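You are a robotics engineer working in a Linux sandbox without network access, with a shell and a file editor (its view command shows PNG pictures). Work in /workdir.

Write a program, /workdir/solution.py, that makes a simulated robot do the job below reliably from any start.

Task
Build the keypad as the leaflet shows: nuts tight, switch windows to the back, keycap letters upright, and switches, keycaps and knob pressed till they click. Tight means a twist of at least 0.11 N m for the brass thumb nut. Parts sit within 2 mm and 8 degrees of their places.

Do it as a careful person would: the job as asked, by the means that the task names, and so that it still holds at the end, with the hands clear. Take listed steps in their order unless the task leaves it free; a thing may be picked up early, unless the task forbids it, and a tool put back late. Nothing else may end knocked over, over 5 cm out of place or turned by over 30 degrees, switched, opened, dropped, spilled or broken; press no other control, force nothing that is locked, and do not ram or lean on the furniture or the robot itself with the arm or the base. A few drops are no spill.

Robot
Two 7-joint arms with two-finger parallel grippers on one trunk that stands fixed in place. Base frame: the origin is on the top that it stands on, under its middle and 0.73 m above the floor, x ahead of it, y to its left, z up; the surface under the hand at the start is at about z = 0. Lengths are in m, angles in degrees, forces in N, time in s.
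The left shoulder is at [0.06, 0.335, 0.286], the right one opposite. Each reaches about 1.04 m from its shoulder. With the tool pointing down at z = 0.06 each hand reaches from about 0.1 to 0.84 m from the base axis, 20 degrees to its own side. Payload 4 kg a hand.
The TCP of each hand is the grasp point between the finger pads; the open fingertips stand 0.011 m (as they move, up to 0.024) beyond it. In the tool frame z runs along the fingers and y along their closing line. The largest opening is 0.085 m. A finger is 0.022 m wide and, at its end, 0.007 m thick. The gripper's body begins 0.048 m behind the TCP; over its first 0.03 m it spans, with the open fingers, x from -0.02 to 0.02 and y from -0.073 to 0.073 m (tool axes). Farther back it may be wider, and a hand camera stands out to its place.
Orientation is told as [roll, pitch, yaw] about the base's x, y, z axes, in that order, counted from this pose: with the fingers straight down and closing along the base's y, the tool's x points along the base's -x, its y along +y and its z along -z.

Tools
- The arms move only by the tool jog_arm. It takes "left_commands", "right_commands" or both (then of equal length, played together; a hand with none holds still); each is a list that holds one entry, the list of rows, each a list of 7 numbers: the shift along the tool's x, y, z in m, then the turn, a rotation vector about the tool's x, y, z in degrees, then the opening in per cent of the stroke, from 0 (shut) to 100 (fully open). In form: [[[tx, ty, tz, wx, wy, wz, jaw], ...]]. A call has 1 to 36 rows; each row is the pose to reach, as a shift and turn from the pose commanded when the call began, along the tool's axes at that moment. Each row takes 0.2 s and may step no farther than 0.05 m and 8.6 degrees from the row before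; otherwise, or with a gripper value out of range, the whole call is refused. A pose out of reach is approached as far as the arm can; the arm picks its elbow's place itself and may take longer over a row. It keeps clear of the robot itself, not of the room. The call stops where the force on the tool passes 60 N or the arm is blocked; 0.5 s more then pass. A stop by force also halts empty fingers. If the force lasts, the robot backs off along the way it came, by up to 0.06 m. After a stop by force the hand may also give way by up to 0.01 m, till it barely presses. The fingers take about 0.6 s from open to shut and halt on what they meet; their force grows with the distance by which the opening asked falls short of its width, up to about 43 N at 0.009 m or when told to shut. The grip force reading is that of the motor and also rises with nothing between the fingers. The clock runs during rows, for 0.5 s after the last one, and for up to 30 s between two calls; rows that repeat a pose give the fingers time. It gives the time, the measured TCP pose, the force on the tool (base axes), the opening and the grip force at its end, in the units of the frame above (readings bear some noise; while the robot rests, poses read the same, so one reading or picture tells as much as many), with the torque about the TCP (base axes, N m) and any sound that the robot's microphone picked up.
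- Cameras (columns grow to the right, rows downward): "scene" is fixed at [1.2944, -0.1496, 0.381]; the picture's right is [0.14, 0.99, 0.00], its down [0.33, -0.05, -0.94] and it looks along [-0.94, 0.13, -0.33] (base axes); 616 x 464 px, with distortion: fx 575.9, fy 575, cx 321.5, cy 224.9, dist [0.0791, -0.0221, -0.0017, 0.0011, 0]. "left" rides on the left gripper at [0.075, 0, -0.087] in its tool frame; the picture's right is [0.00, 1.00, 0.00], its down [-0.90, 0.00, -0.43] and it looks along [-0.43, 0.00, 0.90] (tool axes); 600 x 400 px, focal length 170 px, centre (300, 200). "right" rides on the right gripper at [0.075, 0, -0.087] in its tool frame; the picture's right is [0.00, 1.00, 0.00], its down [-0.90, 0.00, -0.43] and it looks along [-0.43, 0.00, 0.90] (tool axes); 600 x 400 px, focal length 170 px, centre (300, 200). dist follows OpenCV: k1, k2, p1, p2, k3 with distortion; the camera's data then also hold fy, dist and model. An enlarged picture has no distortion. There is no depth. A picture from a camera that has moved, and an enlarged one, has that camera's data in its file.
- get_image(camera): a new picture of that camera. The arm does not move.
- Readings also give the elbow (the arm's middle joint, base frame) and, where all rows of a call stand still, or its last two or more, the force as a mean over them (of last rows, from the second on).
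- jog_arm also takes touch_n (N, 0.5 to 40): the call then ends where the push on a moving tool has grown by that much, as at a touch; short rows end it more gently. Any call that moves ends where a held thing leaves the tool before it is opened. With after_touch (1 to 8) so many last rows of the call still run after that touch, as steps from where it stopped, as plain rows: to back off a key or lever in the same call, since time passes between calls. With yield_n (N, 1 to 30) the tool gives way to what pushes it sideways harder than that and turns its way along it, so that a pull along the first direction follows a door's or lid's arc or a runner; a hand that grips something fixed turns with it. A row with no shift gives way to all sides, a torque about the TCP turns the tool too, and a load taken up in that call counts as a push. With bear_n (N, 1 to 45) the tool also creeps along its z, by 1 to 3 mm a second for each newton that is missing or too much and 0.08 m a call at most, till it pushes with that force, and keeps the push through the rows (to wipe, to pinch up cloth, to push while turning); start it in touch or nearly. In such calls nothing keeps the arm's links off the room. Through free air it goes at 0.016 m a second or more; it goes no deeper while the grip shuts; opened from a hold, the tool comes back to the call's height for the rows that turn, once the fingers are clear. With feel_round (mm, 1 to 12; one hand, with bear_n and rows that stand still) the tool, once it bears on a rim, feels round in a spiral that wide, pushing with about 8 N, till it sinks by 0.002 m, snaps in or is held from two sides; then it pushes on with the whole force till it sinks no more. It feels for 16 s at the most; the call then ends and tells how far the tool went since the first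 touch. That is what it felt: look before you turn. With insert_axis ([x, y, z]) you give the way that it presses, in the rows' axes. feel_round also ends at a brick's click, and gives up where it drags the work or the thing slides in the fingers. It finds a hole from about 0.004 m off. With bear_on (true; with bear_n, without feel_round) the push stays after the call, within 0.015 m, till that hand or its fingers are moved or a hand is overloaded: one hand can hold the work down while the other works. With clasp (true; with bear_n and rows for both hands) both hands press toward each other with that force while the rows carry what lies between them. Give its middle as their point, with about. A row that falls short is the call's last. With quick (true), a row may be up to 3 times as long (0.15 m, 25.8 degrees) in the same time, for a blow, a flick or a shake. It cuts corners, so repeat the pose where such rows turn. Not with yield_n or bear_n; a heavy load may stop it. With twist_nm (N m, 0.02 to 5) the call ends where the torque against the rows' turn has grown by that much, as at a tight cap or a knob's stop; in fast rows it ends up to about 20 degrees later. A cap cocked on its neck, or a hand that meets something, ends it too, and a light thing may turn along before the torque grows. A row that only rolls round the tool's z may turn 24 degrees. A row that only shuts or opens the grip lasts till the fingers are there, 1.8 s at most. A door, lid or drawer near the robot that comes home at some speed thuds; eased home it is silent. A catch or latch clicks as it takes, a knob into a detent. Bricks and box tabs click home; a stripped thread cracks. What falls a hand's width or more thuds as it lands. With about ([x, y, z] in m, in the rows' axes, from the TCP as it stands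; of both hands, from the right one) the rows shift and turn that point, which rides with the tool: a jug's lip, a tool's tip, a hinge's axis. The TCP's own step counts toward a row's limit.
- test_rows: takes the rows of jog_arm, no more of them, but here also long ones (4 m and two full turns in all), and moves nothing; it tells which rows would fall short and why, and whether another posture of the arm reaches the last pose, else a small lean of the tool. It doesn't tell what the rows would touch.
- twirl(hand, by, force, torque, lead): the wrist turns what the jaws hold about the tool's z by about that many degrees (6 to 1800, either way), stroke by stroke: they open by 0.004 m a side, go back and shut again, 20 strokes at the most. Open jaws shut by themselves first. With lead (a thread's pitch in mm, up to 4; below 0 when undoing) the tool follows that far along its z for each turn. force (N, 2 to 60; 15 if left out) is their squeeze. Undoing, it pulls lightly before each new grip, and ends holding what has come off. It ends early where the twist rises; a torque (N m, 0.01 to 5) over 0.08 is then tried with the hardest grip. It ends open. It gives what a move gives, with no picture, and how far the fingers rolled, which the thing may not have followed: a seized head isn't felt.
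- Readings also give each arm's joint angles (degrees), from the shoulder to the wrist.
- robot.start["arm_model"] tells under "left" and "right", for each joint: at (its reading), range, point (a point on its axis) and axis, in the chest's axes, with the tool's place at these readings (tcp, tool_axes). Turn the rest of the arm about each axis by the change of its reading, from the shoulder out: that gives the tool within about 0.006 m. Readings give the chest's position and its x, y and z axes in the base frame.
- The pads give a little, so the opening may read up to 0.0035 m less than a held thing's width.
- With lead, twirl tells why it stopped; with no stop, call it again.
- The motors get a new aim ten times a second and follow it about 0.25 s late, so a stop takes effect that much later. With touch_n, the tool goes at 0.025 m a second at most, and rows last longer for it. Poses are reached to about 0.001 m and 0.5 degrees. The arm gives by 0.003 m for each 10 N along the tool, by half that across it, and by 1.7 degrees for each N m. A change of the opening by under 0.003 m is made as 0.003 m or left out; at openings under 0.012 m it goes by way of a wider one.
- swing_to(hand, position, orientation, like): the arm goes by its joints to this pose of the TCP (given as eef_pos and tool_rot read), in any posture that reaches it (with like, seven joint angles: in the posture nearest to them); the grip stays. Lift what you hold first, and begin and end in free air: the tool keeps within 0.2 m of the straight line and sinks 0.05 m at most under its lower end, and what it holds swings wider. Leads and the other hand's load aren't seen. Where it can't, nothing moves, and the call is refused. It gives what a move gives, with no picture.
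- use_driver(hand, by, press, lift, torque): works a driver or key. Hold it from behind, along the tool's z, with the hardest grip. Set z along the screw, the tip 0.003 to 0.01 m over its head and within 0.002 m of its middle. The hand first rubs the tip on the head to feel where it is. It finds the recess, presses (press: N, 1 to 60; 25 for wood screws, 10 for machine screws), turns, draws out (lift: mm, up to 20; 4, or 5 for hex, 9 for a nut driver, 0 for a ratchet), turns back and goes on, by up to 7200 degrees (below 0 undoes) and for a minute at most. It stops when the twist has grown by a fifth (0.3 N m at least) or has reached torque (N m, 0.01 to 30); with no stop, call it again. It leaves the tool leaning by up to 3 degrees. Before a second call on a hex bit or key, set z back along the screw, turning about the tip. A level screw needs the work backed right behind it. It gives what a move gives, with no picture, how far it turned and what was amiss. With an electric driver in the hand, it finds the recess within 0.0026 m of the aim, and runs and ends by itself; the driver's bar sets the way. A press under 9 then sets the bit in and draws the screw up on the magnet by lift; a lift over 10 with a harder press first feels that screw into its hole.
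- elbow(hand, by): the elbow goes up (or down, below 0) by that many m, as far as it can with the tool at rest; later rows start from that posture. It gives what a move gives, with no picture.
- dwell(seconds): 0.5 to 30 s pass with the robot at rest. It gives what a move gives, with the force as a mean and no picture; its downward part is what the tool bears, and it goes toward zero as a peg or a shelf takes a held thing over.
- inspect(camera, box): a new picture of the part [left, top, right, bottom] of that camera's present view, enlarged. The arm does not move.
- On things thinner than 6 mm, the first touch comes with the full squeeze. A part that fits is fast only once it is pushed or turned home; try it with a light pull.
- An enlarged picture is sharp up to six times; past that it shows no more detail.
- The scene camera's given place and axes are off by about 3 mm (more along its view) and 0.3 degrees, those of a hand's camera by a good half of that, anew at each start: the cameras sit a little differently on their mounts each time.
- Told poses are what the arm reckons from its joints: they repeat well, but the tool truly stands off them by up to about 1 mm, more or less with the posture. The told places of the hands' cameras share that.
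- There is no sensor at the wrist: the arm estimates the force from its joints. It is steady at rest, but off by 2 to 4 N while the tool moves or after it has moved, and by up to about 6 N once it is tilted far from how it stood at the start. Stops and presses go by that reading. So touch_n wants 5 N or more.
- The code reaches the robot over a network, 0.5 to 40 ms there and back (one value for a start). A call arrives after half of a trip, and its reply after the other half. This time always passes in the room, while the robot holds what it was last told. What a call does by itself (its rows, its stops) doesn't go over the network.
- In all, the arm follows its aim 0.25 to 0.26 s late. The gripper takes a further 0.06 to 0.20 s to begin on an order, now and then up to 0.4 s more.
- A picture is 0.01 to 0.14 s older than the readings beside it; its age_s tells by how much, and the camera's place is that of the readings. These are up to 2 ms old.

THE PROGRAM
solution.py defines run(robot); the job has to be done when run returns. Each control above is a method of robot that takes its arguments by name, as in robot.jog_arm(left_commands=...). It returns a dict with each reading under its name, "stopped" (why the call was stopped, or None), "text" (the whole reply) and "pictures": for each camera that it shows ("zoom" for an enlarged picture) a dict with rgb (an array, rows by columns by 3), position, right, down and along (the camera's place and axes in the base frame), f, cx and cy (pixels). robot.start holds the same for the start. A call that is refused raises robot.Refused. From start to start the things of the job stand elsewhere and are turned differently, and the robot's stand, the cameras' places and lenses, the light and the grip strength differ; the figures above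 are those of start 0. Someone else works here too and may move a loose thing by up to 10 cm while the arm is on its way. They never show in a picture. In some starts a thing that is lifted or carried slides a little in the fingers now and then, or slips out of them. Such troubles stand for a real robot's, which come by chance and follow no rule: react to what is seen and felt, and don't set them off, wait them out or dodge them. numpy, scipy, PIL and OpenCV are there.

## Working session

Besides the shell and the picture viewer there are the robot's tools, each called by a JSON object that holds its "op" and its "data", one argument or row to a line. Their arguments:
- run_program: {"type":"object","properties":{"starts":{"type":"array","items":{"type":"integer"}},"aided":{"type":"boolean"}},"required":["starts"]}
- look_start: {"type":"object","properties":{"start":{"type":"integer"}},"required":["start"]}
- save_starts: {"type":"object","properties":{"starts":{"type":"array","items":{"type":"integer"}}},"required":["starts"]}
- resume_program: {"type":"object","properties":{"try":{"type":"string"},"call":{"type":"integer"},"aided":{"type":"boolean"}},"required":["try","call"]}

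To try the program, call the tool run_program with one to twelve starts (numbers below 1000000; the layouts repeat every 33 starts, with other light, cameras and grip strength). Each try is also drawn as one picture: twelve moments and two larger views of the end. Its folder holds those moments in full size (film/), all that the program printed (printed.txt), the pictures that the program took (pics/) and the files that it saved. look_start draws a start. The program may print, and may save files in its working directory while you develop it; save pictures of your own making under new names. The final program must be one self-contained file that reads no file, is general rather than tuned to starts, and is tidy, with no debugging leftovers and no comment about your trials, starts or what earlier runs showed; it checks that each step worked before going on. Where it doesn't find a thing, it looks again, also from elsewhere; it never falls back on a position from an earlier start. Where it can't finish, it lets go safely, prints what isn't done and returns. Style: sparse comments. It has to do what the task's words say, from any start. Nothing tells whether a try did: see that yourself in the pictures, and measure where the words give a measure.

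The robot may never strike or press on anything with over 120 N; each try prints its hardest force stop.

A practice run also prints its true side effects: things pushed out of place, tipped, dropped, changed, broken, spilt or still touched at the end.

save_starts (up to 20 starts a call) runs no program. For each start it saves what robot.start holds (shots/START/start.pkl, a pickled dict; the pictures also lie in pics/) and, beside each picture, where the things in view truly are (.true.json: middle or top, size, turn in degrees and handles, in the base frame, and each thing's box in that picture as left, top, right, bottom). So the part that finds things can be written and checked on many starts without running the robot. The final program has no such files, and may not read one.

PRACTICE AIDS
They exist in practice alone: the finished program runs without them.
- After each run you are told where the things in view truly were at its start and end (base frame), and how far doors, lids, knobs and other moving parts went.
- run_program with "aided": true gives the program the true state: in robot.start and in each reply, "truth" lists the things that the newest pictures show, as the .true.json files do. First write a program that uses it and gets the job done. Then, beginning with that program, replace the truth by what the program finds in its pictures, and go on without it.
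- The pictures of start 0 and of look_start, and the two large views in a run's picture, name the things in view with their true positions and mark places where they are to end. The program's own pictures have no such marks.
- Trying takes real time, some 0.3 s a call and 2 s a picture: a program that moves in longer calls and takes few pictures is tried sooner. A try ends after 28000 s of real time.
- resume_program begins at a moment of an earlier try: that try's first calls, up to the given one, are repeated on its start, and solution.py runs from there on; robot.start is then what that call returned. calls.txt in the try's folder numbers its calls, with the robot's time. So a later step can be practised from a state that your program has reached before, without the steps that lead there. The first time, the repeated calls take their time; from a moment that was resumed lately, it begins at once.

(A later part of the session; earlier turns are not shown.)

```bash
cd /workdir/dev && cat src/20_fit.py src/25_chart.py
```

```text
# ---------------------------------------------------------------- pictures

HUES = {"red": (-32, 12), "yellow": (30, 68), "brass": (22, 62), "wood": (12, 38),
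        "green": (105, 172), "blue": (195, 236), "purple": (248, 300)}


class View:
    """A picture with the camera's pose (x right, y down, z along)."""

    def __init__(self, picture, mount, white, tool=None, opening=None):
        axes = np.stack([picture[k] for k in ("right", "down", "along")], 1)
        self.told = pose(picture["position"], Rotation.from_matrix(axes).as_matrix())
        self.place = self.told @ mount
        self.f = picture["f"]
        self.centre = np.array([picture["cx"], picture["cy"]]) - 0.5
        self.rgb = cv2.GaussianBlur(np.float32(picture["rgb"]), (0, 0), 0.7) / np.float32(white)
        self.size = np.array(self.rgb.shape[1::-1])
        self.grey = self.rgb.mean(2)
        self.hue, saturation, value = cv2.split(cv2.cvtColor(self.rgb, cv2.COLOR_RGB2HSV))
        self.saturation = saturation * value / (value + 8)
        self.glare = ramp(np.float32(picture["rgb"][..., :2].min(2)), 235, 250)
        self.maps = {}
        self.free = np.ones(self.grey.shape, np.uint8)
        self.tool = tool
        if tool is not None:
            for corners in hand_outline(opening):
                self.cover(apply(tool, corners))

    def project(self, points):
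        q = (np.asarray(points) - self.place[:3, 3]) @ self.place[:3, :3]
        return self.centre + self.f * q[..., :2] / np.maximum(q[..., 2:], 1e-3)

    def ray(self, pixels):
        q = (np.asarray(pixels, float) - self.centre) / self.f
        return unit(np.concatenate([q, np.ones_like(q[..., :1])], -1) @ self.place[:3, :3].T)

    def on_level(self, pixels, z):
        ray = self.ray(pixels)
        return self.place[:3, 3] + ray * (z - self.place[2, 3]) / np.minimum(ray[..., 2:], -1e-3)

    def fill(self, image, points, value):
        hull = cv2.convexHull(np.int32(np.clip(self.project(points), -4000, 4000) * 16))
        cv2.fillConvexPoly(image, hull, value, shift=4)

    def cover(self, points):
        self.fill(self.free, points, 0)

    def sample(self, image, pixels):
        pixels = np.float32(pixels)
        grid = pixels.reshape(-1, pixels.shape[-2], 2)
        return cv2.remap(image, grid, None, cv2.INTER_LINEAR).reshape(pixels.shape[:-1] + image.shape[2:])

    def shows(self, pixels):
        return self.sample(self.free, pixels) > 0

    def paper(self):
        warmth = cv2.GaussianBlur(np.log((self.rgb[..., 0] + 1) / (self.rgb[..., 2] + 1)), (0, 0), 1)
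        return ramp(warmth, 0.02, 0.07) * ramp(warmth, 0.2, 0.15) * ramp(self.grey, 100, 140)

    def likeness(self, paint):
        """Per pixel, a measure that is higher on that paint than beside it."""
        if paint not in self.maps:
            if paint in HUES:
                low, high = HUES[paint]
                inside = (high - low) / 2 - np.abs(wrap(self.hue - (low + high) / 2))
                self.maps[paint] = np.maximum(ramp(inside, -4, 4) * ramp(self.saturation, 0.1, 0.4),
                                              self.glare * (paint == "brass"))
            else:
                self.maps[paint] = np.log(self.grey + 8) * (2.5 if paint == "light" else -1.5)
        return self.maps[paint]


# ---------------------------------------------------------------- fitting shapes to pictures

def outline(shape, T, view, screens=()):
    """Samples of the shape's edges at which the picture should change its paint."""
    eye = apply(inv(T), view.place[:3, 3])
    sight = unit(eye - shape.at)
    hidden_seam = shape.seam & (np.sum(shape.beyond * sight, 1) > 0)
    index = np.flatnonzero((np.sum(shape.facing * sight, 1) > 0) & ~hidden_seam)
    if len(index):
        index = index[view.shows(view.project(apply(T, shape.at[index])))]
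    if not len(index):
        return index, np.zeros((0, 2)), np.zeros(0, int)
    at, sight = shape.at[index], sight[index]
    across = unit(np.cross(shape.along[index], sight))
    across *= np.sign(np.sum(across * shape.outward[index], 1))[:, None]
    reach = norm(eye - at)
    inner, _ = shape.cast(eye, at - 0.02 * MM * shape.outward[index])
    outer, paint = shape.cast(eye, at + across * (2.5 * reach / view.f)[:, None])
    paint[shape.hole[index]] = -1
    keep = (inner > reach - 0.1 * MM) & (paint != shape.paint[index])
    keep &= shape.hole[index] | (outer > reach - 1.5 * MM)
    for other, S in screens:
        to_other = inv(S) @ T
        for side in (-2, 2):
            aim = at + across * (side * reach / view.f)[:, None]
            keep &= other.cast(apply(to_other, eye), apply(to_other, aim))[0] > reach - 1.5 * MM
    pixels = view.project(apply(T, at))
    tangent = unit(view.project(apply(T, at + 0.1 * MM * shape.along[index])) - pixels)
    normal = tangent[:, ::-1] * [1, -1]
    normal *= np.sign(np.sum(normal * (view.project(apply(T, at + 0.1 * MM * across)) - pixels), 1))[:, None]
    return index[keep], normal[keep], paint[keep]


def match_edges(shape, T, view, span, screens=()):
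    """For each visible edge sample: its index, image normal, the edge found and its strength."""
    index, normal, beside = outline(shape, T, view, screens)
    if not len(index):
        return index, normal, normal, np.zeros(0)
    pixels = view.project(apply(T, shape.at[index]))
    steps = np.arange(-span - 2, span + 3)
    line = pixels[:, None] + steps[None, :, None] * normal[:, None]
    lines = [line + k * (normal[:, ::-1] * [1, -1])[:, None] for k in (-1.2, 0, 1.2)]

    def profile(image, rows=slice(None)):
        return sum(view.sample(image, each[rows]) for each in lines) / 3

    rgb = profile(view.rgb)
    slope = norm(rgb[:, 2:] - rgb[:, :-2])
    level = rgb[:, 2:-2].mean(2) + 15
    score = np.minimum(slope[:, 1:-1] / level / 0.08, 1)
    own = shape.paint[index]
    cue = np.where((beside >= 0) & (beside < own), beside, own)
    for paint in np.unique(cue):
        rows = cue == paint
        if PAINTS[paint] == "metal":
            score[rows] = np.tanh(slope[rows, 1:-1] / level[rows] / 0.15)
        elif PAINTS[paint] == "shade":
            score[rows] = 0
        else:
            like = profile(view.likeness(PAINTS[paint]), rows)
            drop = (like[:, :-4] - like[:, 4:]) * np.where(own[rows] == paint, 1, -1)[:, None]
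            score[rows] *= np.tanh(np.maximum(drop, 0) / 0.5)
    free = view.shows(line)
    score *= (slope[:, 1:-1] >= slope[:, :-2]) & (slope[:, 1:-1] > slope[:, 2:]) & free[:, :-4] & free[:, 4:]
    best = np.argmax(score * np.exp(-0.7 * (steps[2:-2] / span) ** 2), 1)
    rows = np.arange(len(index))
    a, b, c = (slope[rows, best + k] for k in range(3))
    offset = best - span + np.clip(0.5 * (c - a) / np.maximum(2 * b - a - c, 1e-6), -0.5, 0.5)
    keep = (cue != PAINTS.index("shade")) & free[:, span] & free[:, span + 4]
    return index[keep], normal[keep], (pixels + offset[:, None] * normal)[keep], score[rows, best][keep]


def edge_terms(shape, T, view, match):
    """Residuals in pixels, their gradients by each point's position, and the points."""
    index, normal, found, _ = match
    points = apply(T, shape.at[index])
    pixels = view.project(points)
    depth = (points - view.place[:3, 3]) @ view.place[:3, 2]
    gradient = np.column_stack([normal * view.f, -np.sum(normal * (pixels - view.centre), 1)]) / depth[:, None]
    return np.sum((pixels - found) * normal, 1), gradient @ view.place[:3, :3].T, points


def fit(shape, guess, views, spread, reach=3 * MM, axes=np.eye(3), screens=(), start=None):
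    """Refines a pose on the pictures' edges; gives it with the share of edges that agree.

    spread is how far the guess may be off along and about the given axes (mm, degrees).
    """
    frame = np.kron(np.eye(2), axes.T) / np.r_[np.array(spread[:3]) * MM, np.radians(spread[3:])][:, None]
    T = guess if start is None else start
    scales = [view.f / norm(view.place[:3, 3] - apply(T, shape.middle)) for view in views]
    for share in (1, 0.7, 0.4, 0.2, 0, 0):
        spans = [int(np.clip(reach * share * scale, 3, 40)) for scale in scales]
        matches = [match_edges(shape, T, view, span, screens) for view, span in zip(views, spans)]
        for sharp in (0.5, 0.25, 0.15):
            middle = apply(T, shape.middle)
            H = frame.T @ frame
            g = H @ np.r_[middle - apply(guess, shape.middle), rotvec(T @ inv(guess))]
            for view, match, span in zip(views, matches, spans):
                residual, gradient, points = edge_terms(shape, T, view, match)
                J = np.hstack([gradient, np.cross(points - middle, gradient)])
                weight = match[3] / (1 + (residual / (span * sharp)) ** 2) ** 2 / span
                H = H + J.T @ (J * weight[:, None])
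                g = g + J.T @ (weight * residual)
            T = nudged(T, -np.linalg.solve(H, g), shape.middle)
    agree = [(np.abs(edge_terms(shape, T, view, match)[0]) < 1.5) & (match[3] > 0.2)
             for view, match in zip(views, matches)]
    agree = np.concatenate(agree)
    return T, agree.sum() / max(len(agree), 25)


class Patch:
    """The paints in a picture around a point, to be compared with those of a shape."""

    def __init__(self, view, point, paint):
        self.view, self.eye, self.paint = view, view.place[:3, 3], paint
        self.grid = np.dstack(np.mgrid[-33:34, -33:34] * 0.8 * MM) @ rot(swing(Z, unit(point - self.eye)))[:, :2].T
        value, coloured = view.rgb.max(2), view.likeness(paint if paint in HUES else "red")
        near = view.project(point + self.grid)
        value = value / np.average(view.sample(value, near) + 1, weights=view.sample(coloured, near) ** 4 + 1e-9)
        dark = ramp(value, 0.65, 0.4)
        self.evidence = (2 * np.dstack([coloured, dark, (1 - coloured) * (1 - dark)]) - 1) * view.free[..., None]
        self.evidence = np.float32(self.evidence)

    def compare(self, shape, T):
        """What is seen around the shape's middle, and what should be seen there."""
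        grid = apply(T, shape.middle) + self.grid
        inner = grid[14:-14, 14:-14]
        paints = shape.cast(apply(inv(T), self.eye), apply(inv(T), inner.reshape(-1, 3)))[1].reshape(inner.shape[:2])
        dark, light = paints == PAINTS.index("dark"), paints == PAINTS.index("light")
        wanted = np.dstack([(paints >= 0) & ~dark & ~light, 2 * dark, 2 * light])
        return self.view.sample(self.evidence, self.view.project(grid)), np.float32(wanted)

    def likeliest(self, shape, guesses, count):
        if self.paint not in HUES:
            return guesses[::2] + guesses[-1:]
        scored = []
        for T in guesses:
            _, score, _, (u, v) = cv2.minMaxLoc(cv2.matchTemplate(*self.compare(shape, T), cv2.TM_CCORR))
            scored.append((score, pose(self.grid[v + 19, u + 19]) @ T))
        return [T for _, T in sorted(scored, key=first)[-count:]]

    def rate(self, shape, T):
        """How much paint the shape accounts for, and what share of the shape is borne out."""
        if self.paint not in HUES:
            return 1, 1
        seen, wanted = self.compare(shape, T)
        votes = seen[14:-14, 14:-14] * wanted
        return votes.sum(), votes.sum() / max(np.abs(votes).sum(), 100)


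def read_letter(part, T, view):
    """A keycap's pose, turned so that its letter is the way up that the picture shows."""
    if part.kind != "keycap" or angle(T[:3, 2], unit((view.place - T)[:3, 3])) > 65:
        return T
    z, ink, paint = part.shape.marks[0]
    image = view.rgb.min(2) if PAINTS[paint] == "light" else -view.rgb.max(2)

    def likeness(S):
        face = view.sample(image, view.project(apply(S, FACE + z * Z)))
        wide = 30 if part.paint == "purple" else 60
        return cv2.matchTemplate(face[67:-67, wide - 8:8 - wide], ink[75:-75, wide:-wide], cv2.TM_CCOEFF_NORMED).max()

    return max((T @ turn(Z, side) for side in part.sides[::1 + (part.paint == "purple")]), key=likeness)
# ---------------------------------------------------------------- the table from above

LEAFLET = placed(shift(y=-0.0965) @ turn(X, 62), bulk(210, (0, 300), (-170, 0)))
WALL = 0.12
BLOCK = bulk(118, 47.5, (0, 14))
REST = joined([bulk((-54, -44), 72, (0, 16)), bulk((44, 54), 72, (0, 16)), bulk(44, 5, (0, 16))])


def framed(x, y):
    """Pattern for an oblong of these half sizes (mm) that stands out along all its sides."""
    pattern = [(0.4, (-x, x), (-y, y))]
    for side, (weight, near, far) in itertools.product((1, -1), ((0.15, -8, -1), (-0.25, 2, 9))):
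        pattern += [(weight, sorted((side * (x + near), side * (x + far))), (-y, y)),
                    (weight, (-x, x), sorted((side * (y + near), side * (y + far))))]
    return pattern


class Spot:
    """Something small that has been seen but not yet told apart."""

    def __init__(self, point, paint, strength):
        self.point, self.paint, self.strength = point, paint, strength


class Chart:
    """Pictures laid onto the table, so that only what lies low agrees between them."""

    CELL = 2.5 * MM

    def __init__(self, views, level, area):
        xs, ys = (np.arange(low, high, self.CELL) for low, high in zip(*area))
        self.points = np.stack(np.broadcast_arrays(xs[:, None], ys, level), -1)
        self.views = [(view, np.float32(view.project(self.points))) for view in views]

    def stack(self, measure, hidden=()):
        """A measure in each picture, sorted; nan where a picture doesn't show the cell."""
        stack = []
        for view, pixels in self.views:
            free = view.free.copy()
            for box in hidden:
                view.fill(free, np.clip(hull(box), (-9, -9, 0), (9, 9, view.place[2, 3] - 0.05)), 0)
            stack.append(np.where(view.sample(free, pixels), view.sample(np.float32(measure(view)), pixels), np.nan))
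        return np.sort(np.stack(stack, -1))

    def layer(self, measure, hidden=()):
        stack = self.stack(measure, hidden)
        count = np.isfinite(stack).sum(-1)
        return np.take_along_axis(stack, np.stack([(count - 1) // 2, count // 2], -1), -1).mean(-1)

    def leaflet(self, hidden):
        """Its foot is a straight edge of paper, behind which the pictures disagree."""
        paper, grey = self.stack(View.paper, hidden), self.stack(lambda view: view.grey + 8, hidden)
        layer = (paper[..., 0] + np.fmax.reduce(paper, -1) + ramp(np.fmax.reduce(grey, -1) / grey[..., 0], 1.25, 1.6)) / 2
        pattern = [(1, (-205, 205), (-91, -82)), (-1, (-205, 205), (-112, -97)),
                   (1, (-190, 190), (-80, 60)), (-1, (-205, 205), (-200, -112))]
        for side in (1, -1):
            pattern += [(0.3, sorted((side * 170, side * 205)), (-91, -78)), (-0.3, sorted((side * 220, side * 260)), (-95, -78))]
        eyes = np.array([view.place[:3, 3] for view, _ in self.views])
        return self.match(layer, pattern, range(-210, 31, 5), lambda back: self.points @ back + WALL > max(eyes @ back))

    def table(self, hidden):
        """The area, cut back to the grey top."""
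        saturation = self.layer(lambda view: view.saturation, hidden)
        area = []
        for axis, (line, inside) in enumerate(((self.points[:, 0, 0], 0.25), (self.points[0, :, 1], 0))):
            beyond = np.sum(saturation > 0.15, 1 - axis) > np.maximum(0.75 * np.isfinite(saturation).sum(1 - axis), 100)
            beyond[[0, -1]] = True
            area.append((line[beyond & (line < inside)].max() + 0.01, line[beyond & (line > inside)].min() - 0.01))
        return np.transpose(area)

    def match(self, layer, pattern, yaws=range(0, 180, 5), allowed=lambda back: True):
        """The best place for a pattern of weighted oblongs, with its score."""
        reach = np.ceil(max(np.hypot(np.abs(x).max(), np.abs(y).max()) for _, x, y in pattern) * MM / self.CELL)
        grid = np.mgrid[-reach:reach + 1, -reach:reach + 1] * self.CELL / MM
        layer = np.float32(np.nan_to_num(layer))

        def at(yaw):
            x, y = np.tensordot(turn(Z, -yaw)[:2, :2], grid, 1)
            boxes = [(weight, (x > xs[0]) & (x < xs[1]) & (y > ys[0]) & (y < ys[1])) for weight, xs, ys in pattern]
            scores = cv2.filter2D(layer, -1, sum(weight * box / box.sum() for weight, box in boxes),
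                                  borderType=cv2.BORDER_CONSTANT) * allowed(turn(Z, yaw)[:3, 1])
            return scores.max(), yaw, scores.argmax()

        rough = max(map(at, yaws))[1]
        score, yaw, cell = max(map(at, rough + np.arange(-3, 4)))
        return flat(*self.points.reshape(-1, 3)[cell, :2], 0, yaw), score

    def spots(self, paint, hidden):
        def blur(layer, size):
            return cv2.GaussianBlur(np.float32(np.nan_to_num(layer)), (0, 0), size * MM / self.CELL)

        if paint == "metal":
            grey = np.log(self.layer(lambda view: view.grey, hidden) + 8)
            cells = np.indices(grey.shape)[::-1].transpose(1, 2, 0)
            inner, outer, far = (np.array([cv2.remap(grey, np.float32(cells + way[:2] / self.CELL), None, cv2.INTER_LINEAR)
                                           for way in circle(size, 0, sides=12)]) for size in (16, 26, 36))
            steps = np.sort(ramp(np.nan_to_num(inner - outer - np.fmax(outer - far, 0)), 0, 0.15), 0)
            plain = blur(self.layer(lambda view: view.saturation), 6) < 0.15
            score = np.pad((blur(steps[2:8].mean(0), 1) * plain)[8:-8, 8:-8], 8)
        else:
            layer = self.layer(lambda view: view.likeness(paint), hidden)
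            score = blur(layer, 4) - 1.5 * blur(layer, 25) / np.maximum(blur(np.isfinite(layer), 25), 0.1)
        peaks = (score > 0.3) & (score == cv2.dilate(score, np.ones((9, 9))))
        spots = [Spot(point, paint, strength) for point, strength in zip(self.points[peaks], score[peaks])]
        return sorted(spots, key=lambda spot: -spot.strength)[:6]
```

```bash
cd /workdir/dev && cat src/30_arm.py src/40_bench.py
```

```text
# ---------------------------------------------------------------- the arms

STROKE = 0.085
GIVE = 0.6 * MM
TIGHT = 0.2
UPPER_ARM, FOREARM, WRIST = 0.4208, 0.3143, 0.3095
POST_REACH = 0.104
CAMERA = shift(0.0757, 0, -0.087) @ turn(Y, -25.5) @ turn(Z, 90)


def about(axis, radians):
    """Batched rotations about coordinate axis 1 (y) or 2 (z)."""
    K = np.cross(np.eye(3), np.eye(3)[axis])
    radians = np.asarray(radians)[..., None, None]
    return np.eye(3) + np.sin(radians) * K + (1 - np.cos(radians)) * K @ K


def hand_bulk(opening, closed=None):
    """The hand's boxes in the tool frame, over the fingers' way from one opening to another."""
    closed = opening if closed is None else closed
    tip, near, far = fingertip(closed) / MM, closed / 2 / MM, opening / 2 / MM
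    fingers = [bulk(x, (side * near, side * (far + out)), (tip - high, tip - low))
               for x, out, low, high in ((8.5, 7, 0, 3), (11, 7, 2.5, 38), (7.5, 13.5, 6.5, 40), (20, 30, 40, 75))
               for side in (1, -1)]
    return joined(fingers, [bulk(20, 73, (-95, -48), 3), bulk((66, 98), 13, (-116, -82), 4),
                            bulk((-54, 66), 15, (-119, -81), 3), bulk((38, 82), 45, (-170, -133), 5),
                            bulk(0, 0, (-310, -125), 52)])


def heard(reply, *sounds):
    return any(sound in str(reply.get("heard")) for sound in sounds)


class Arm:
    def __init__(self, robot, name, readings):
        self.robot, self.name, self.readings = robot, name, readings
        self.side = 1 if name == "left" else -1
        model = robot.start["arm_model"][name]
        chest = pose(readings["chest position"], np.transpose(readings["chest axes"]))
        points, axes = apply(chest, model["point"]), unit(np.array(model["axis"]) @ chest[:3, :3].T)
        self.first, self.limits = np.array(model["at"]), np.array(model["range"])
        self.first_tool = chest @ pose(model["tcp"], Rotation.from_matrix(np.transpose(model["tool_axes"])).as_matrix())
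        self.lines = np.stack([np.c_[points, np.ones(7)], np.c_[axes, np.zeros(7)]], 2)
        self.twists = np.zeros((7, 4, 4))
        self.twists[:, :3, :3] = np.cross(np.eye(3), axes[:, None])
        self.twists[:, :3, 3] = np.cross(points, axes)
        self.shoulder = np.r_[points[0, :2], points[1, 2]]
        self.column = rod(self.shoulder * [1, 1, -0.2], self.shoulder, 56)
        self.links = rod(0.62 * points[1] + 0.38 * points[3], points[3], 62), rod(points[3], points[5], 58)
        self.mount, self.mounts, self.white = np.eye(4), [], np.ones(3)
        self.aim, self.asked, self.busy = self.tool, STROKE, False
        self.load = self.hold = self.width = self.popped_at = None

    @property
    def tool(self):
        R = Rotation.from_euler("xyz", self.read("tool_rot"), degrees=True).as_matrix()
        return pose(self.read("eef_pos"), R) @ DOWN

    @property
    def joints(self):
        return self.read("joint angles")

    @property
    def opening(self):
        return float(self.read("gripper_width"))

    def read(self, what):
        return np.array(self.readings[f"{self.name}_{what}"], float)

    def frames(self, joints):
        """How each link has moved since the start; the last entry is the tool's pose."""
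        a = np.radians(joints - self.first)[..., None, None]
        steps = np.eye(4) + np.sin(a) * self.twists + (1 - np.cos(a)) * (self.twists @ self.twists)
        frames = list(itertools.accumulate(np.moveaxis(steps, -3, 0), np.matmul))
        return np.array(frames + [frames[-1] @ self.first_tool])

    def follow(self, joints, T):
        """The joints after the least motion that brings the tool to a pose nearby."""
        for _ in range(30):
            frames = self.frames(joints)
            error = np.r_[T[:3, 3] - frames[7, :3, 3], rotvec(T @ inv(frames[7]))]
            if norm(error) < 1e-4:
                return joints
            points, axes = np.moveaxis((frames[:7] @ self.lines)[:, :3], 2, 0)
            J = np.c_[np.cross(axes, frames[7, :3, 3] - points), axes].T
            step = np.degrees(J.T @ np.linalg.solve(J @ J.T + 1e-5 * np.eye(6), error))
            joints = joints + step * min(1, 8 / np.abs(step).max())
        return np.full(7, np.nan)

    def leeway(self, joints):
        return np.nan_to_num(np.minimum(joints - self.limits[:, 0], self.limits[:, 1] - joints), nan=-99)

    def postures(self, T):
        """Rough joint angles for tool poses, for each swivel of the elbow and bend of the wrist that clears the post."""
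        swivel = np.radians([0, 20, -20, 40, -40] * 2)
        bend = np.repeat([1, -1], 5)
        T = T[..., None, :, :]
        span = T[..., :3, 3] - WRIST * T[..., :3, 2] - self.shoulder
        with np.errstate(invalid="ignore"):
            q4 = np.arccos((norm(span) ** 2 - UPPER_ARM ** 2 - FOREARM ** 2) / (2 * UPPER_ARM * FOREARM))
        upper = (about(2, np.arctan2(span[..., 1], span[..., 0])) @ about(1, np.arccos(unit(span)[..., 2]))
                 @ about(2, swivel) @ about(1, -np.arctan2(FOREARM * np.sin(q4), UPPER_ARM + FOREARM * np.cos(q4))))
        wrist = np.swapaxes(upper @ about(1, q4), -1, -2) @ T[..., :3, :3] @ about(2, np.pi)

        def angles(R, sign):
            return (np.arctan2(sign * R[..., 1, 2], sign * R[..., 0, 2]), sign * np.arccos(np.clip(R[..., 2, 2], -1, 1)),
                    np.arctan2(sign * R[..., 2, 1], -sign * R[..., 2, 0]))

        joints = np.stack(np.broadcast_arrays(*angles(upper, -np.sign(upper[..., 2, 0])), q4, *angles(wrist, bend)), -1)
        elbow, end = (self.shoulder + UPPER_ARM * upper[..., 2])[..., :2], (self.shoulder + span)[..., :2]
        along = np.clip(np.sum(end * (end - elbow), -1) / norm(end - elbow) ** 2, 0, 1)
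        joints[norm(end + along[..., None] * (elbow - end)) < POST_REACH] = np.nan
        return np.degrees(joints) * [-self.side, 1, self.side, 1, self.side, 1, self.side]

    def reach(self, *poses):
        """The cost of passing through some poses in one posture (inf: it can't), and the joints at the first."""
        joints = np.array([self.postures(T) for T in poses])
        leeway = self.leeway(joints)
        cost = (np.sum(np.maximum(1 - leeway / [90, 25, 40, 22, 40, 25, 50], 0) ** 2, -1) * 4
                + (joints[..., 2] / 50) ** 2 + (joints[..., 4] / 100) ** 2).max(0)
        cost[(leeway.min((0, -1)) < 4) | ~(np.ptp(joints, axis=0)[..., :6].max(-1) < 50)] = np.inf
        cost[~(np.ptp(joints[..., 6], axis=0) < 150)] = np.inf
        best = cost.argmin(-1)
        return cost.min(-1), np.take_along_axis(joints[0], best[..., None, None], -2)[..., 0, :]

    def bulk(self, joints, hand=None):
        frames = self.frames(joints)
        if hand is None:
            hand = joined(hand_bulk(self.opening), placed(self.hold, self.load.bulk) if self.load else [])
        return joined(placed(frames[2], self.links[0]), placed(frames[4], self.links[1]), placed(frames[7], hand))

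    def call(self, control, **arguments):
        reply = getattr(self.robot, control)(**arguments)
        self.readings.update(reply)
        if heard(reply, "pop"):
            self.popped_at = apply(self.tool, fingertip(self.opening) * Z)
        if self.load and (self.opening < 0.4 * self.width or "left the tool" in reply["text"]):
            lost, self.load, self.aim = self.load, None, self.tool
            raise lost.missing(self.tool @ self.hold)
        return reply

    def jog(self, poses, openings=None, **options):
        """Rows count from the pose last commanded, so that pose is kept in aim."""
        rows = [[*step[:3, 3], *np.degrees(rotvec(step)), 100 * opening / STROKE]
                for step, opening in zip(inv(self.aim) @ poses, openings or itertools.repeat(self.asked))]
        reply = self.call("jog_arm", **{f"{self.name}_commands": [np.round(rows, 6).tolist()]}, **options)
        way, self.aim = unit((poses[-1] - self.aim)[:3, 3]), poses[-1]
        if reply["stopped"]:
            self.aim = pose(way * (way @ (self.tool - self.aim)[:3, 3])) @ self.aim
        off, turned = apart(self.aim, self.tool)
        if off > 2.5 * MM + GIVE * norm(self.read("contact_force")) or turned > 3:
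            self.aim = self.tool
        return reply

    def move(self, T, pace=0.02, **options):
        """A straight move; pace is the length of a row."""
        way = inv(self.aim) @ T
        rows = int(np.clip(np.ceil(max(norm(way[:3, 3]) / pace, np.degrees(norm(rotvec(way))) / 6)), 1, 36))
        return self.jog([self.aim @ pose(way[:3, 3] * u, rot(rotvec(way) * u)) for u in np.arange(1, rows + 1) / rows],
                        **options)

    def rolled(self, degrees):
        return [self.aim @ turn(Z, a) for a in np.linspace(0, degrees, int(abs(degrees) / 23) + 2)]

    def roll(self, degrees):
        return self.jog(self.rolled(degrees)[1:])

    def spin(self, degrees, opening):
        """Two quick strokes that turn what stands between the fingers."""
        way = self.rolled(degrees)
        return self.jog((way + way[::-1]) * 2, ([opening] * len(way) + [self.asked] * len(way)) * 2)

    def tighten(self, degrees):
        """One stroke with feeling; tells whether the twist rose to TIGHT."""
        start = self.aim
        reply = self.call("twirl", hand=self.name, by=float(degrees), lead=PITCH / MM, torque=TIGHT)
        self.aim = self.tool
        self.roll(heading(inv(self.aim) @ start))
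        return "torque asked" in reply["text"]

    def grip(self, opening):
        self.asked = min(opening, STROKE)
        return self.jog([self.aim] * 2)

    def swing(self, joints, T=None):
        T = self.frames(joints)[7] if T is None else T
        angles = Rotation.from_matrix((T @ DOWN)[:3, :3]).as_euler("xyz", degrees=True)
        try:
            reply = self.call("swing_to", hand=self.name, position=T[:3, 3].tolist(), orientation=angles.tolist(),
                              like=joints.tolist())
            self.aim = self.tool if reply["stopped"] else T
        except self.robot.Refused:
            way = self.frames(np.linspace(self.joints, joints, int(np.abs(joints - self.joints).max() / 20) + 2))[7]
            for waypoint in [*way[1:-1], T]:
                reply = self.move(waypoint)
                if reply["stopped"]:
                    break
        if reply["stopped"] or apart(self.tool, T)[0] > 0.01:
            raise Trouble(f"the {self.name} arm did not get through")

    def picture(self, zoom=1, centre=(300, 200)):
        half = np.array([300, 200]) / zoom
        centre = np.clip(np.round(centre), half, (600, 400) - half)
        reply = self.robot.inspect(camera=self.name, box=np.r_[centre - half, centre + half].tolist())
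        return View(reply["pictures"]["zoom"], self.mount, self.white, self.tool, self.opening)

    def look(self, point, zoom=6):
        seen = apply(inv(self.tool @ CAMERA), point)
        return self.picture(zoom, (300, 200) + 170 * seen[:2] / max(seen[2], MM))

    def balance(self, point):
        """Takes the table around a point for a middle grey."""
        self.white = self.white * np.median(self.look(point, 3.5).rgb, axis=(0, 1)) / 128

    def calibrate(self):
        """Finds the camera's seat from where it sees the open finger pads."""
        view = self.look(apply(self.tool, -5 * MM * Z), 3)
        view.free[:], view.place = 1, view.told
        pads, agreement = fit(pads_shape(STROKE + 0.1 * MM), self.tool, [view], (4, 4, 4, 0.2, 0.2, 0.2), 6 * MM)
        self.mounts.append((agreement, inv(view.told) @ self.tool @ inv(pads) @ view.told))
        best = max(agreement for agreement, _ in self.mounts)
        good = np.array([mount for agreement, mount in self.mounts if agreement > best - 0.1])
        self.mount = pose(np.median(good[:, :3, 3], 0), Rotation.from_matrix(good[:, :3, :3]).mean().as_matrix())
# ---------------------------------------------------------------- getting about

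BACK, UP = shift(z=-0.05), shift(z=0.045)
TABLE = bulk(3000, 3000, (-200, 0))
POST = joined([bulk(20, 20, (-40, 15), 32), bulk(0, 0, (0, 70), 45), bulk((-95, 76), 26, (85, 107), 6),
               bulk(0, 0, (0, 1500), 32)])


class Bench:
    """The arms, what is known to stand around them, and the ways in between."""

    def __init__(self, robot):
        self.robot = robot
        readings = dict(robot.start)
        self.arms = [Arm(robot, name, readings) for name in HANDS]
        self.parts = kit()
        self.base = self.parts[0]
        self.fixtures = {"robot": joined(POST, *[arm.column for arm in self.arms])}
        self.area = np.array([(-0.1, -0.72), (1.05, 0.72)])
        self.spots, self.tried = [], []

    def other(self, arm):
        return self.arms[arm is self.arms[0]]

    def obstacles(self, without=None):
        parts = [placed(part.at, part.bulk) for part in self.parts if part.at is not None and part is not without]
        spots = [placed(pose(spot.point), bulk(6, 6, 6, 7)) for spot in self.spots if spot.strength > 0.4]
        return joined(TABLE, *self.fixtures.values(), *parts, *spots)

    def route(self, arm, goal, obstacles):
        """Joint waypoints to the goal and the room that they sweep, or None."""
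        def raised(joints, height):
            T = arm.frames(joints)[7]
            lift, outward = max(height - T[2, 3], 0), (T[:3, 3] - arm.shoulder) * [1, 1, 0]
            return arm.follow(joints, pose(lift * (Z - unit(outward) * (norm(outward) - 0.4))) @ T)

        def sweep(i, j):
            path = np.linspace(nodes[i], nodes[j], int(lengths[i, j] / 4))
            tcp = arm.frames(path)[7, :, :3, 3]
            if (norm(tcp - np.linspace(tcp[0], tcp[-1], len(tcp))).max() > 0.17
                    or tcp[:, 2].min() < tcp[[0, -1], 2].min() - 0.035):
                return None
            swept = arm.bulk(path)
            return swept if clearance(swept, obstacles) > (first_gap if i == 0 else 0.008) - 0.002 else None

        start = arm.joints
        first_gap = clearance(arm.bulk(start), obstacles, 0.008)
        nodes = [raised(joints, height) for height in (0.1, 0.17, 0.26, 0.36) for joints in (start, (start + goal) / 2, goal)]
        nodes += [arm.follow(joints, pose(0.07 * way + 0.03 * Z) @ arm.frames(joints)[7])
                  for way in (X, -X, Y, -Y) for joints in (start, goal)]
        nodes += [joints - (*out, 0, 0, 0, 0, 0) for out in ((20, 8), (50, 20)) for joints in (start, goal) if joints[0] > 70]
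        nodes += [np.array([bearing, 8, 0, 98, 0, 74, joints[6]]) for bearing in (0, 30) for joints in (start, goal)]
        nodes = np.array([start, goal] + [joints for joints in nodes if arm.leeway(joints).min() > 3])
        lengths = np.abs(nodes[:, None] - nodes).max(2) + norm(nodes[:, None, :4] - nodes[:, :4]) / 2 + 20
        checked = {}
        while True:
            before = dijkstra(lengths, indices=0, return_predecessors=True)[1]
            if before[1] < 0:
                return None
            chain = [1]
            while chain[0]:
                chain.insert(0, before[chain[0]])
            legs = list(zip(chain, chain[1:]))
            for leg in legs:
                if leg not in checked:
                    checked[leg] = sweep(*leg)
                if checked[leg] is None:
                    lengths[leg] = np.inf
                    break
            else:
                return nodes[chain[1:]], joined(*[checked[leg] for leg in legs])

    def park(self, arm, room):
        """Takes an arm up and out of the given room."""
        other = self.other(arm)
        obstacles = joined(self.obstacles(), other.bulk(other.joints))
        options = []
        for (lean, elbow, wrist), bearing in itertools.product(
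                ((8, 98, 74), (0, 85, 60), (-20, 100, 50), (28, 45, 102)), (-25, 0, -60, -90, 12, 25)):
            joints = np.array([bearing, lean, 0, elbow, 0, wrist, np.clip(arm.joints[6], -90, 90)])
            gap = clearance(arm.bulk(joints), room, 0.1)
            if gap > 0 and clearance(arm.bulk(joints), obstacles, 0.012) >= 0.012:
                options.append((np.abs(joints - arm.joints).max() / 4000 - gap, joints))
        for _, joints in sorted(options, key=first):
            way = self.route(arm, joints, obstacles)
            if way:
                return self.drive(arm, way[0])
        raise Trouble(f"the {arm.name} arm can't make way")

    def drive(self, arm, waypoints, T=None):
        for k, joints in enumerate(waypoints, 1):
            arm.swing(joints, T if k == len(waypoints) else None)

    def travel(self, arm, T, joints):
        """Brings the tool to a pose in free air, in about the given posture."""
        goal = arm.follow(joints, T)
        other = self.other(arm)
        obstacles = joined(self.obstacles(), placed(np.eye(4), other.bulk(other.joints), 5 * MM) if other.busy else [])
        way = arm.leeway(goal).min() > 1 and self.route(arm, goal, obstacles)
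        if not way:
            self.tried += [T, T @ inv(BACK), inv(UP) @ T] * 3
            raise Trouble(f"the {arm.name} arm has no free way")
        room = joined(way[1], placed(shift(z=-0.06), arm.bulk(goal)))
        if not other.busy and clearance(other.bulk(other.joints), room, 0.04) < 0.04:
            self.park(other, room)
        self.drive(arm, way[0], T)

    def staleness(self, tools, reach):
        """A cost for tool poses like those that have been tried in vain."""
        return sum(np.exp(-(norm(tools[..., :3, 3] - T[:3, 3]) / reach) ** 2
                          - 3 * np.sum((tools - T)[..., :3, :3] ** 2, (-1, -2))) for T in self.tried)

    def vantage(self, point, distance):
        """Takes a hand to where its camera faces a point, if it can from a new side; gives that arm."""
        options = []
        for arm in self.arms:
            across = unit(np.cross(point - arm.shoulder, Z))
            for lean, farther in itertools.product((0, 20, 40, 55, -20), (0, 0.06, 0.14)):
                T = np.array([pose(point) @ turn(across, lean) @ turn(Z, yaw) @ DOWN @ shift(z=0.1 - distance - farther)
                              for yaw in range(0, 360, 30)])
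                cost, joints = arm.reach(T)
                cost += np.abs(joints - arm.joints).max(1) / 60 + abs(lean) / 12 + farther * 35 + 6 * self.staleness(T, 0.04)
                options += [(c, arm, t, q) for c, t, q in zip(cost, T, joints) if c < np.inf]
        obstacles = self.obstacles()
        for _, arm, T, joints in sorted(options, key=first):
            if clearance(arm.bulk(joints), obstacles, 0.02) >= 0.02:
                self.tried.append(T)
                self.travel(arm, T, joints)
                return arm
        raise Trouble("no hand can look there")
```

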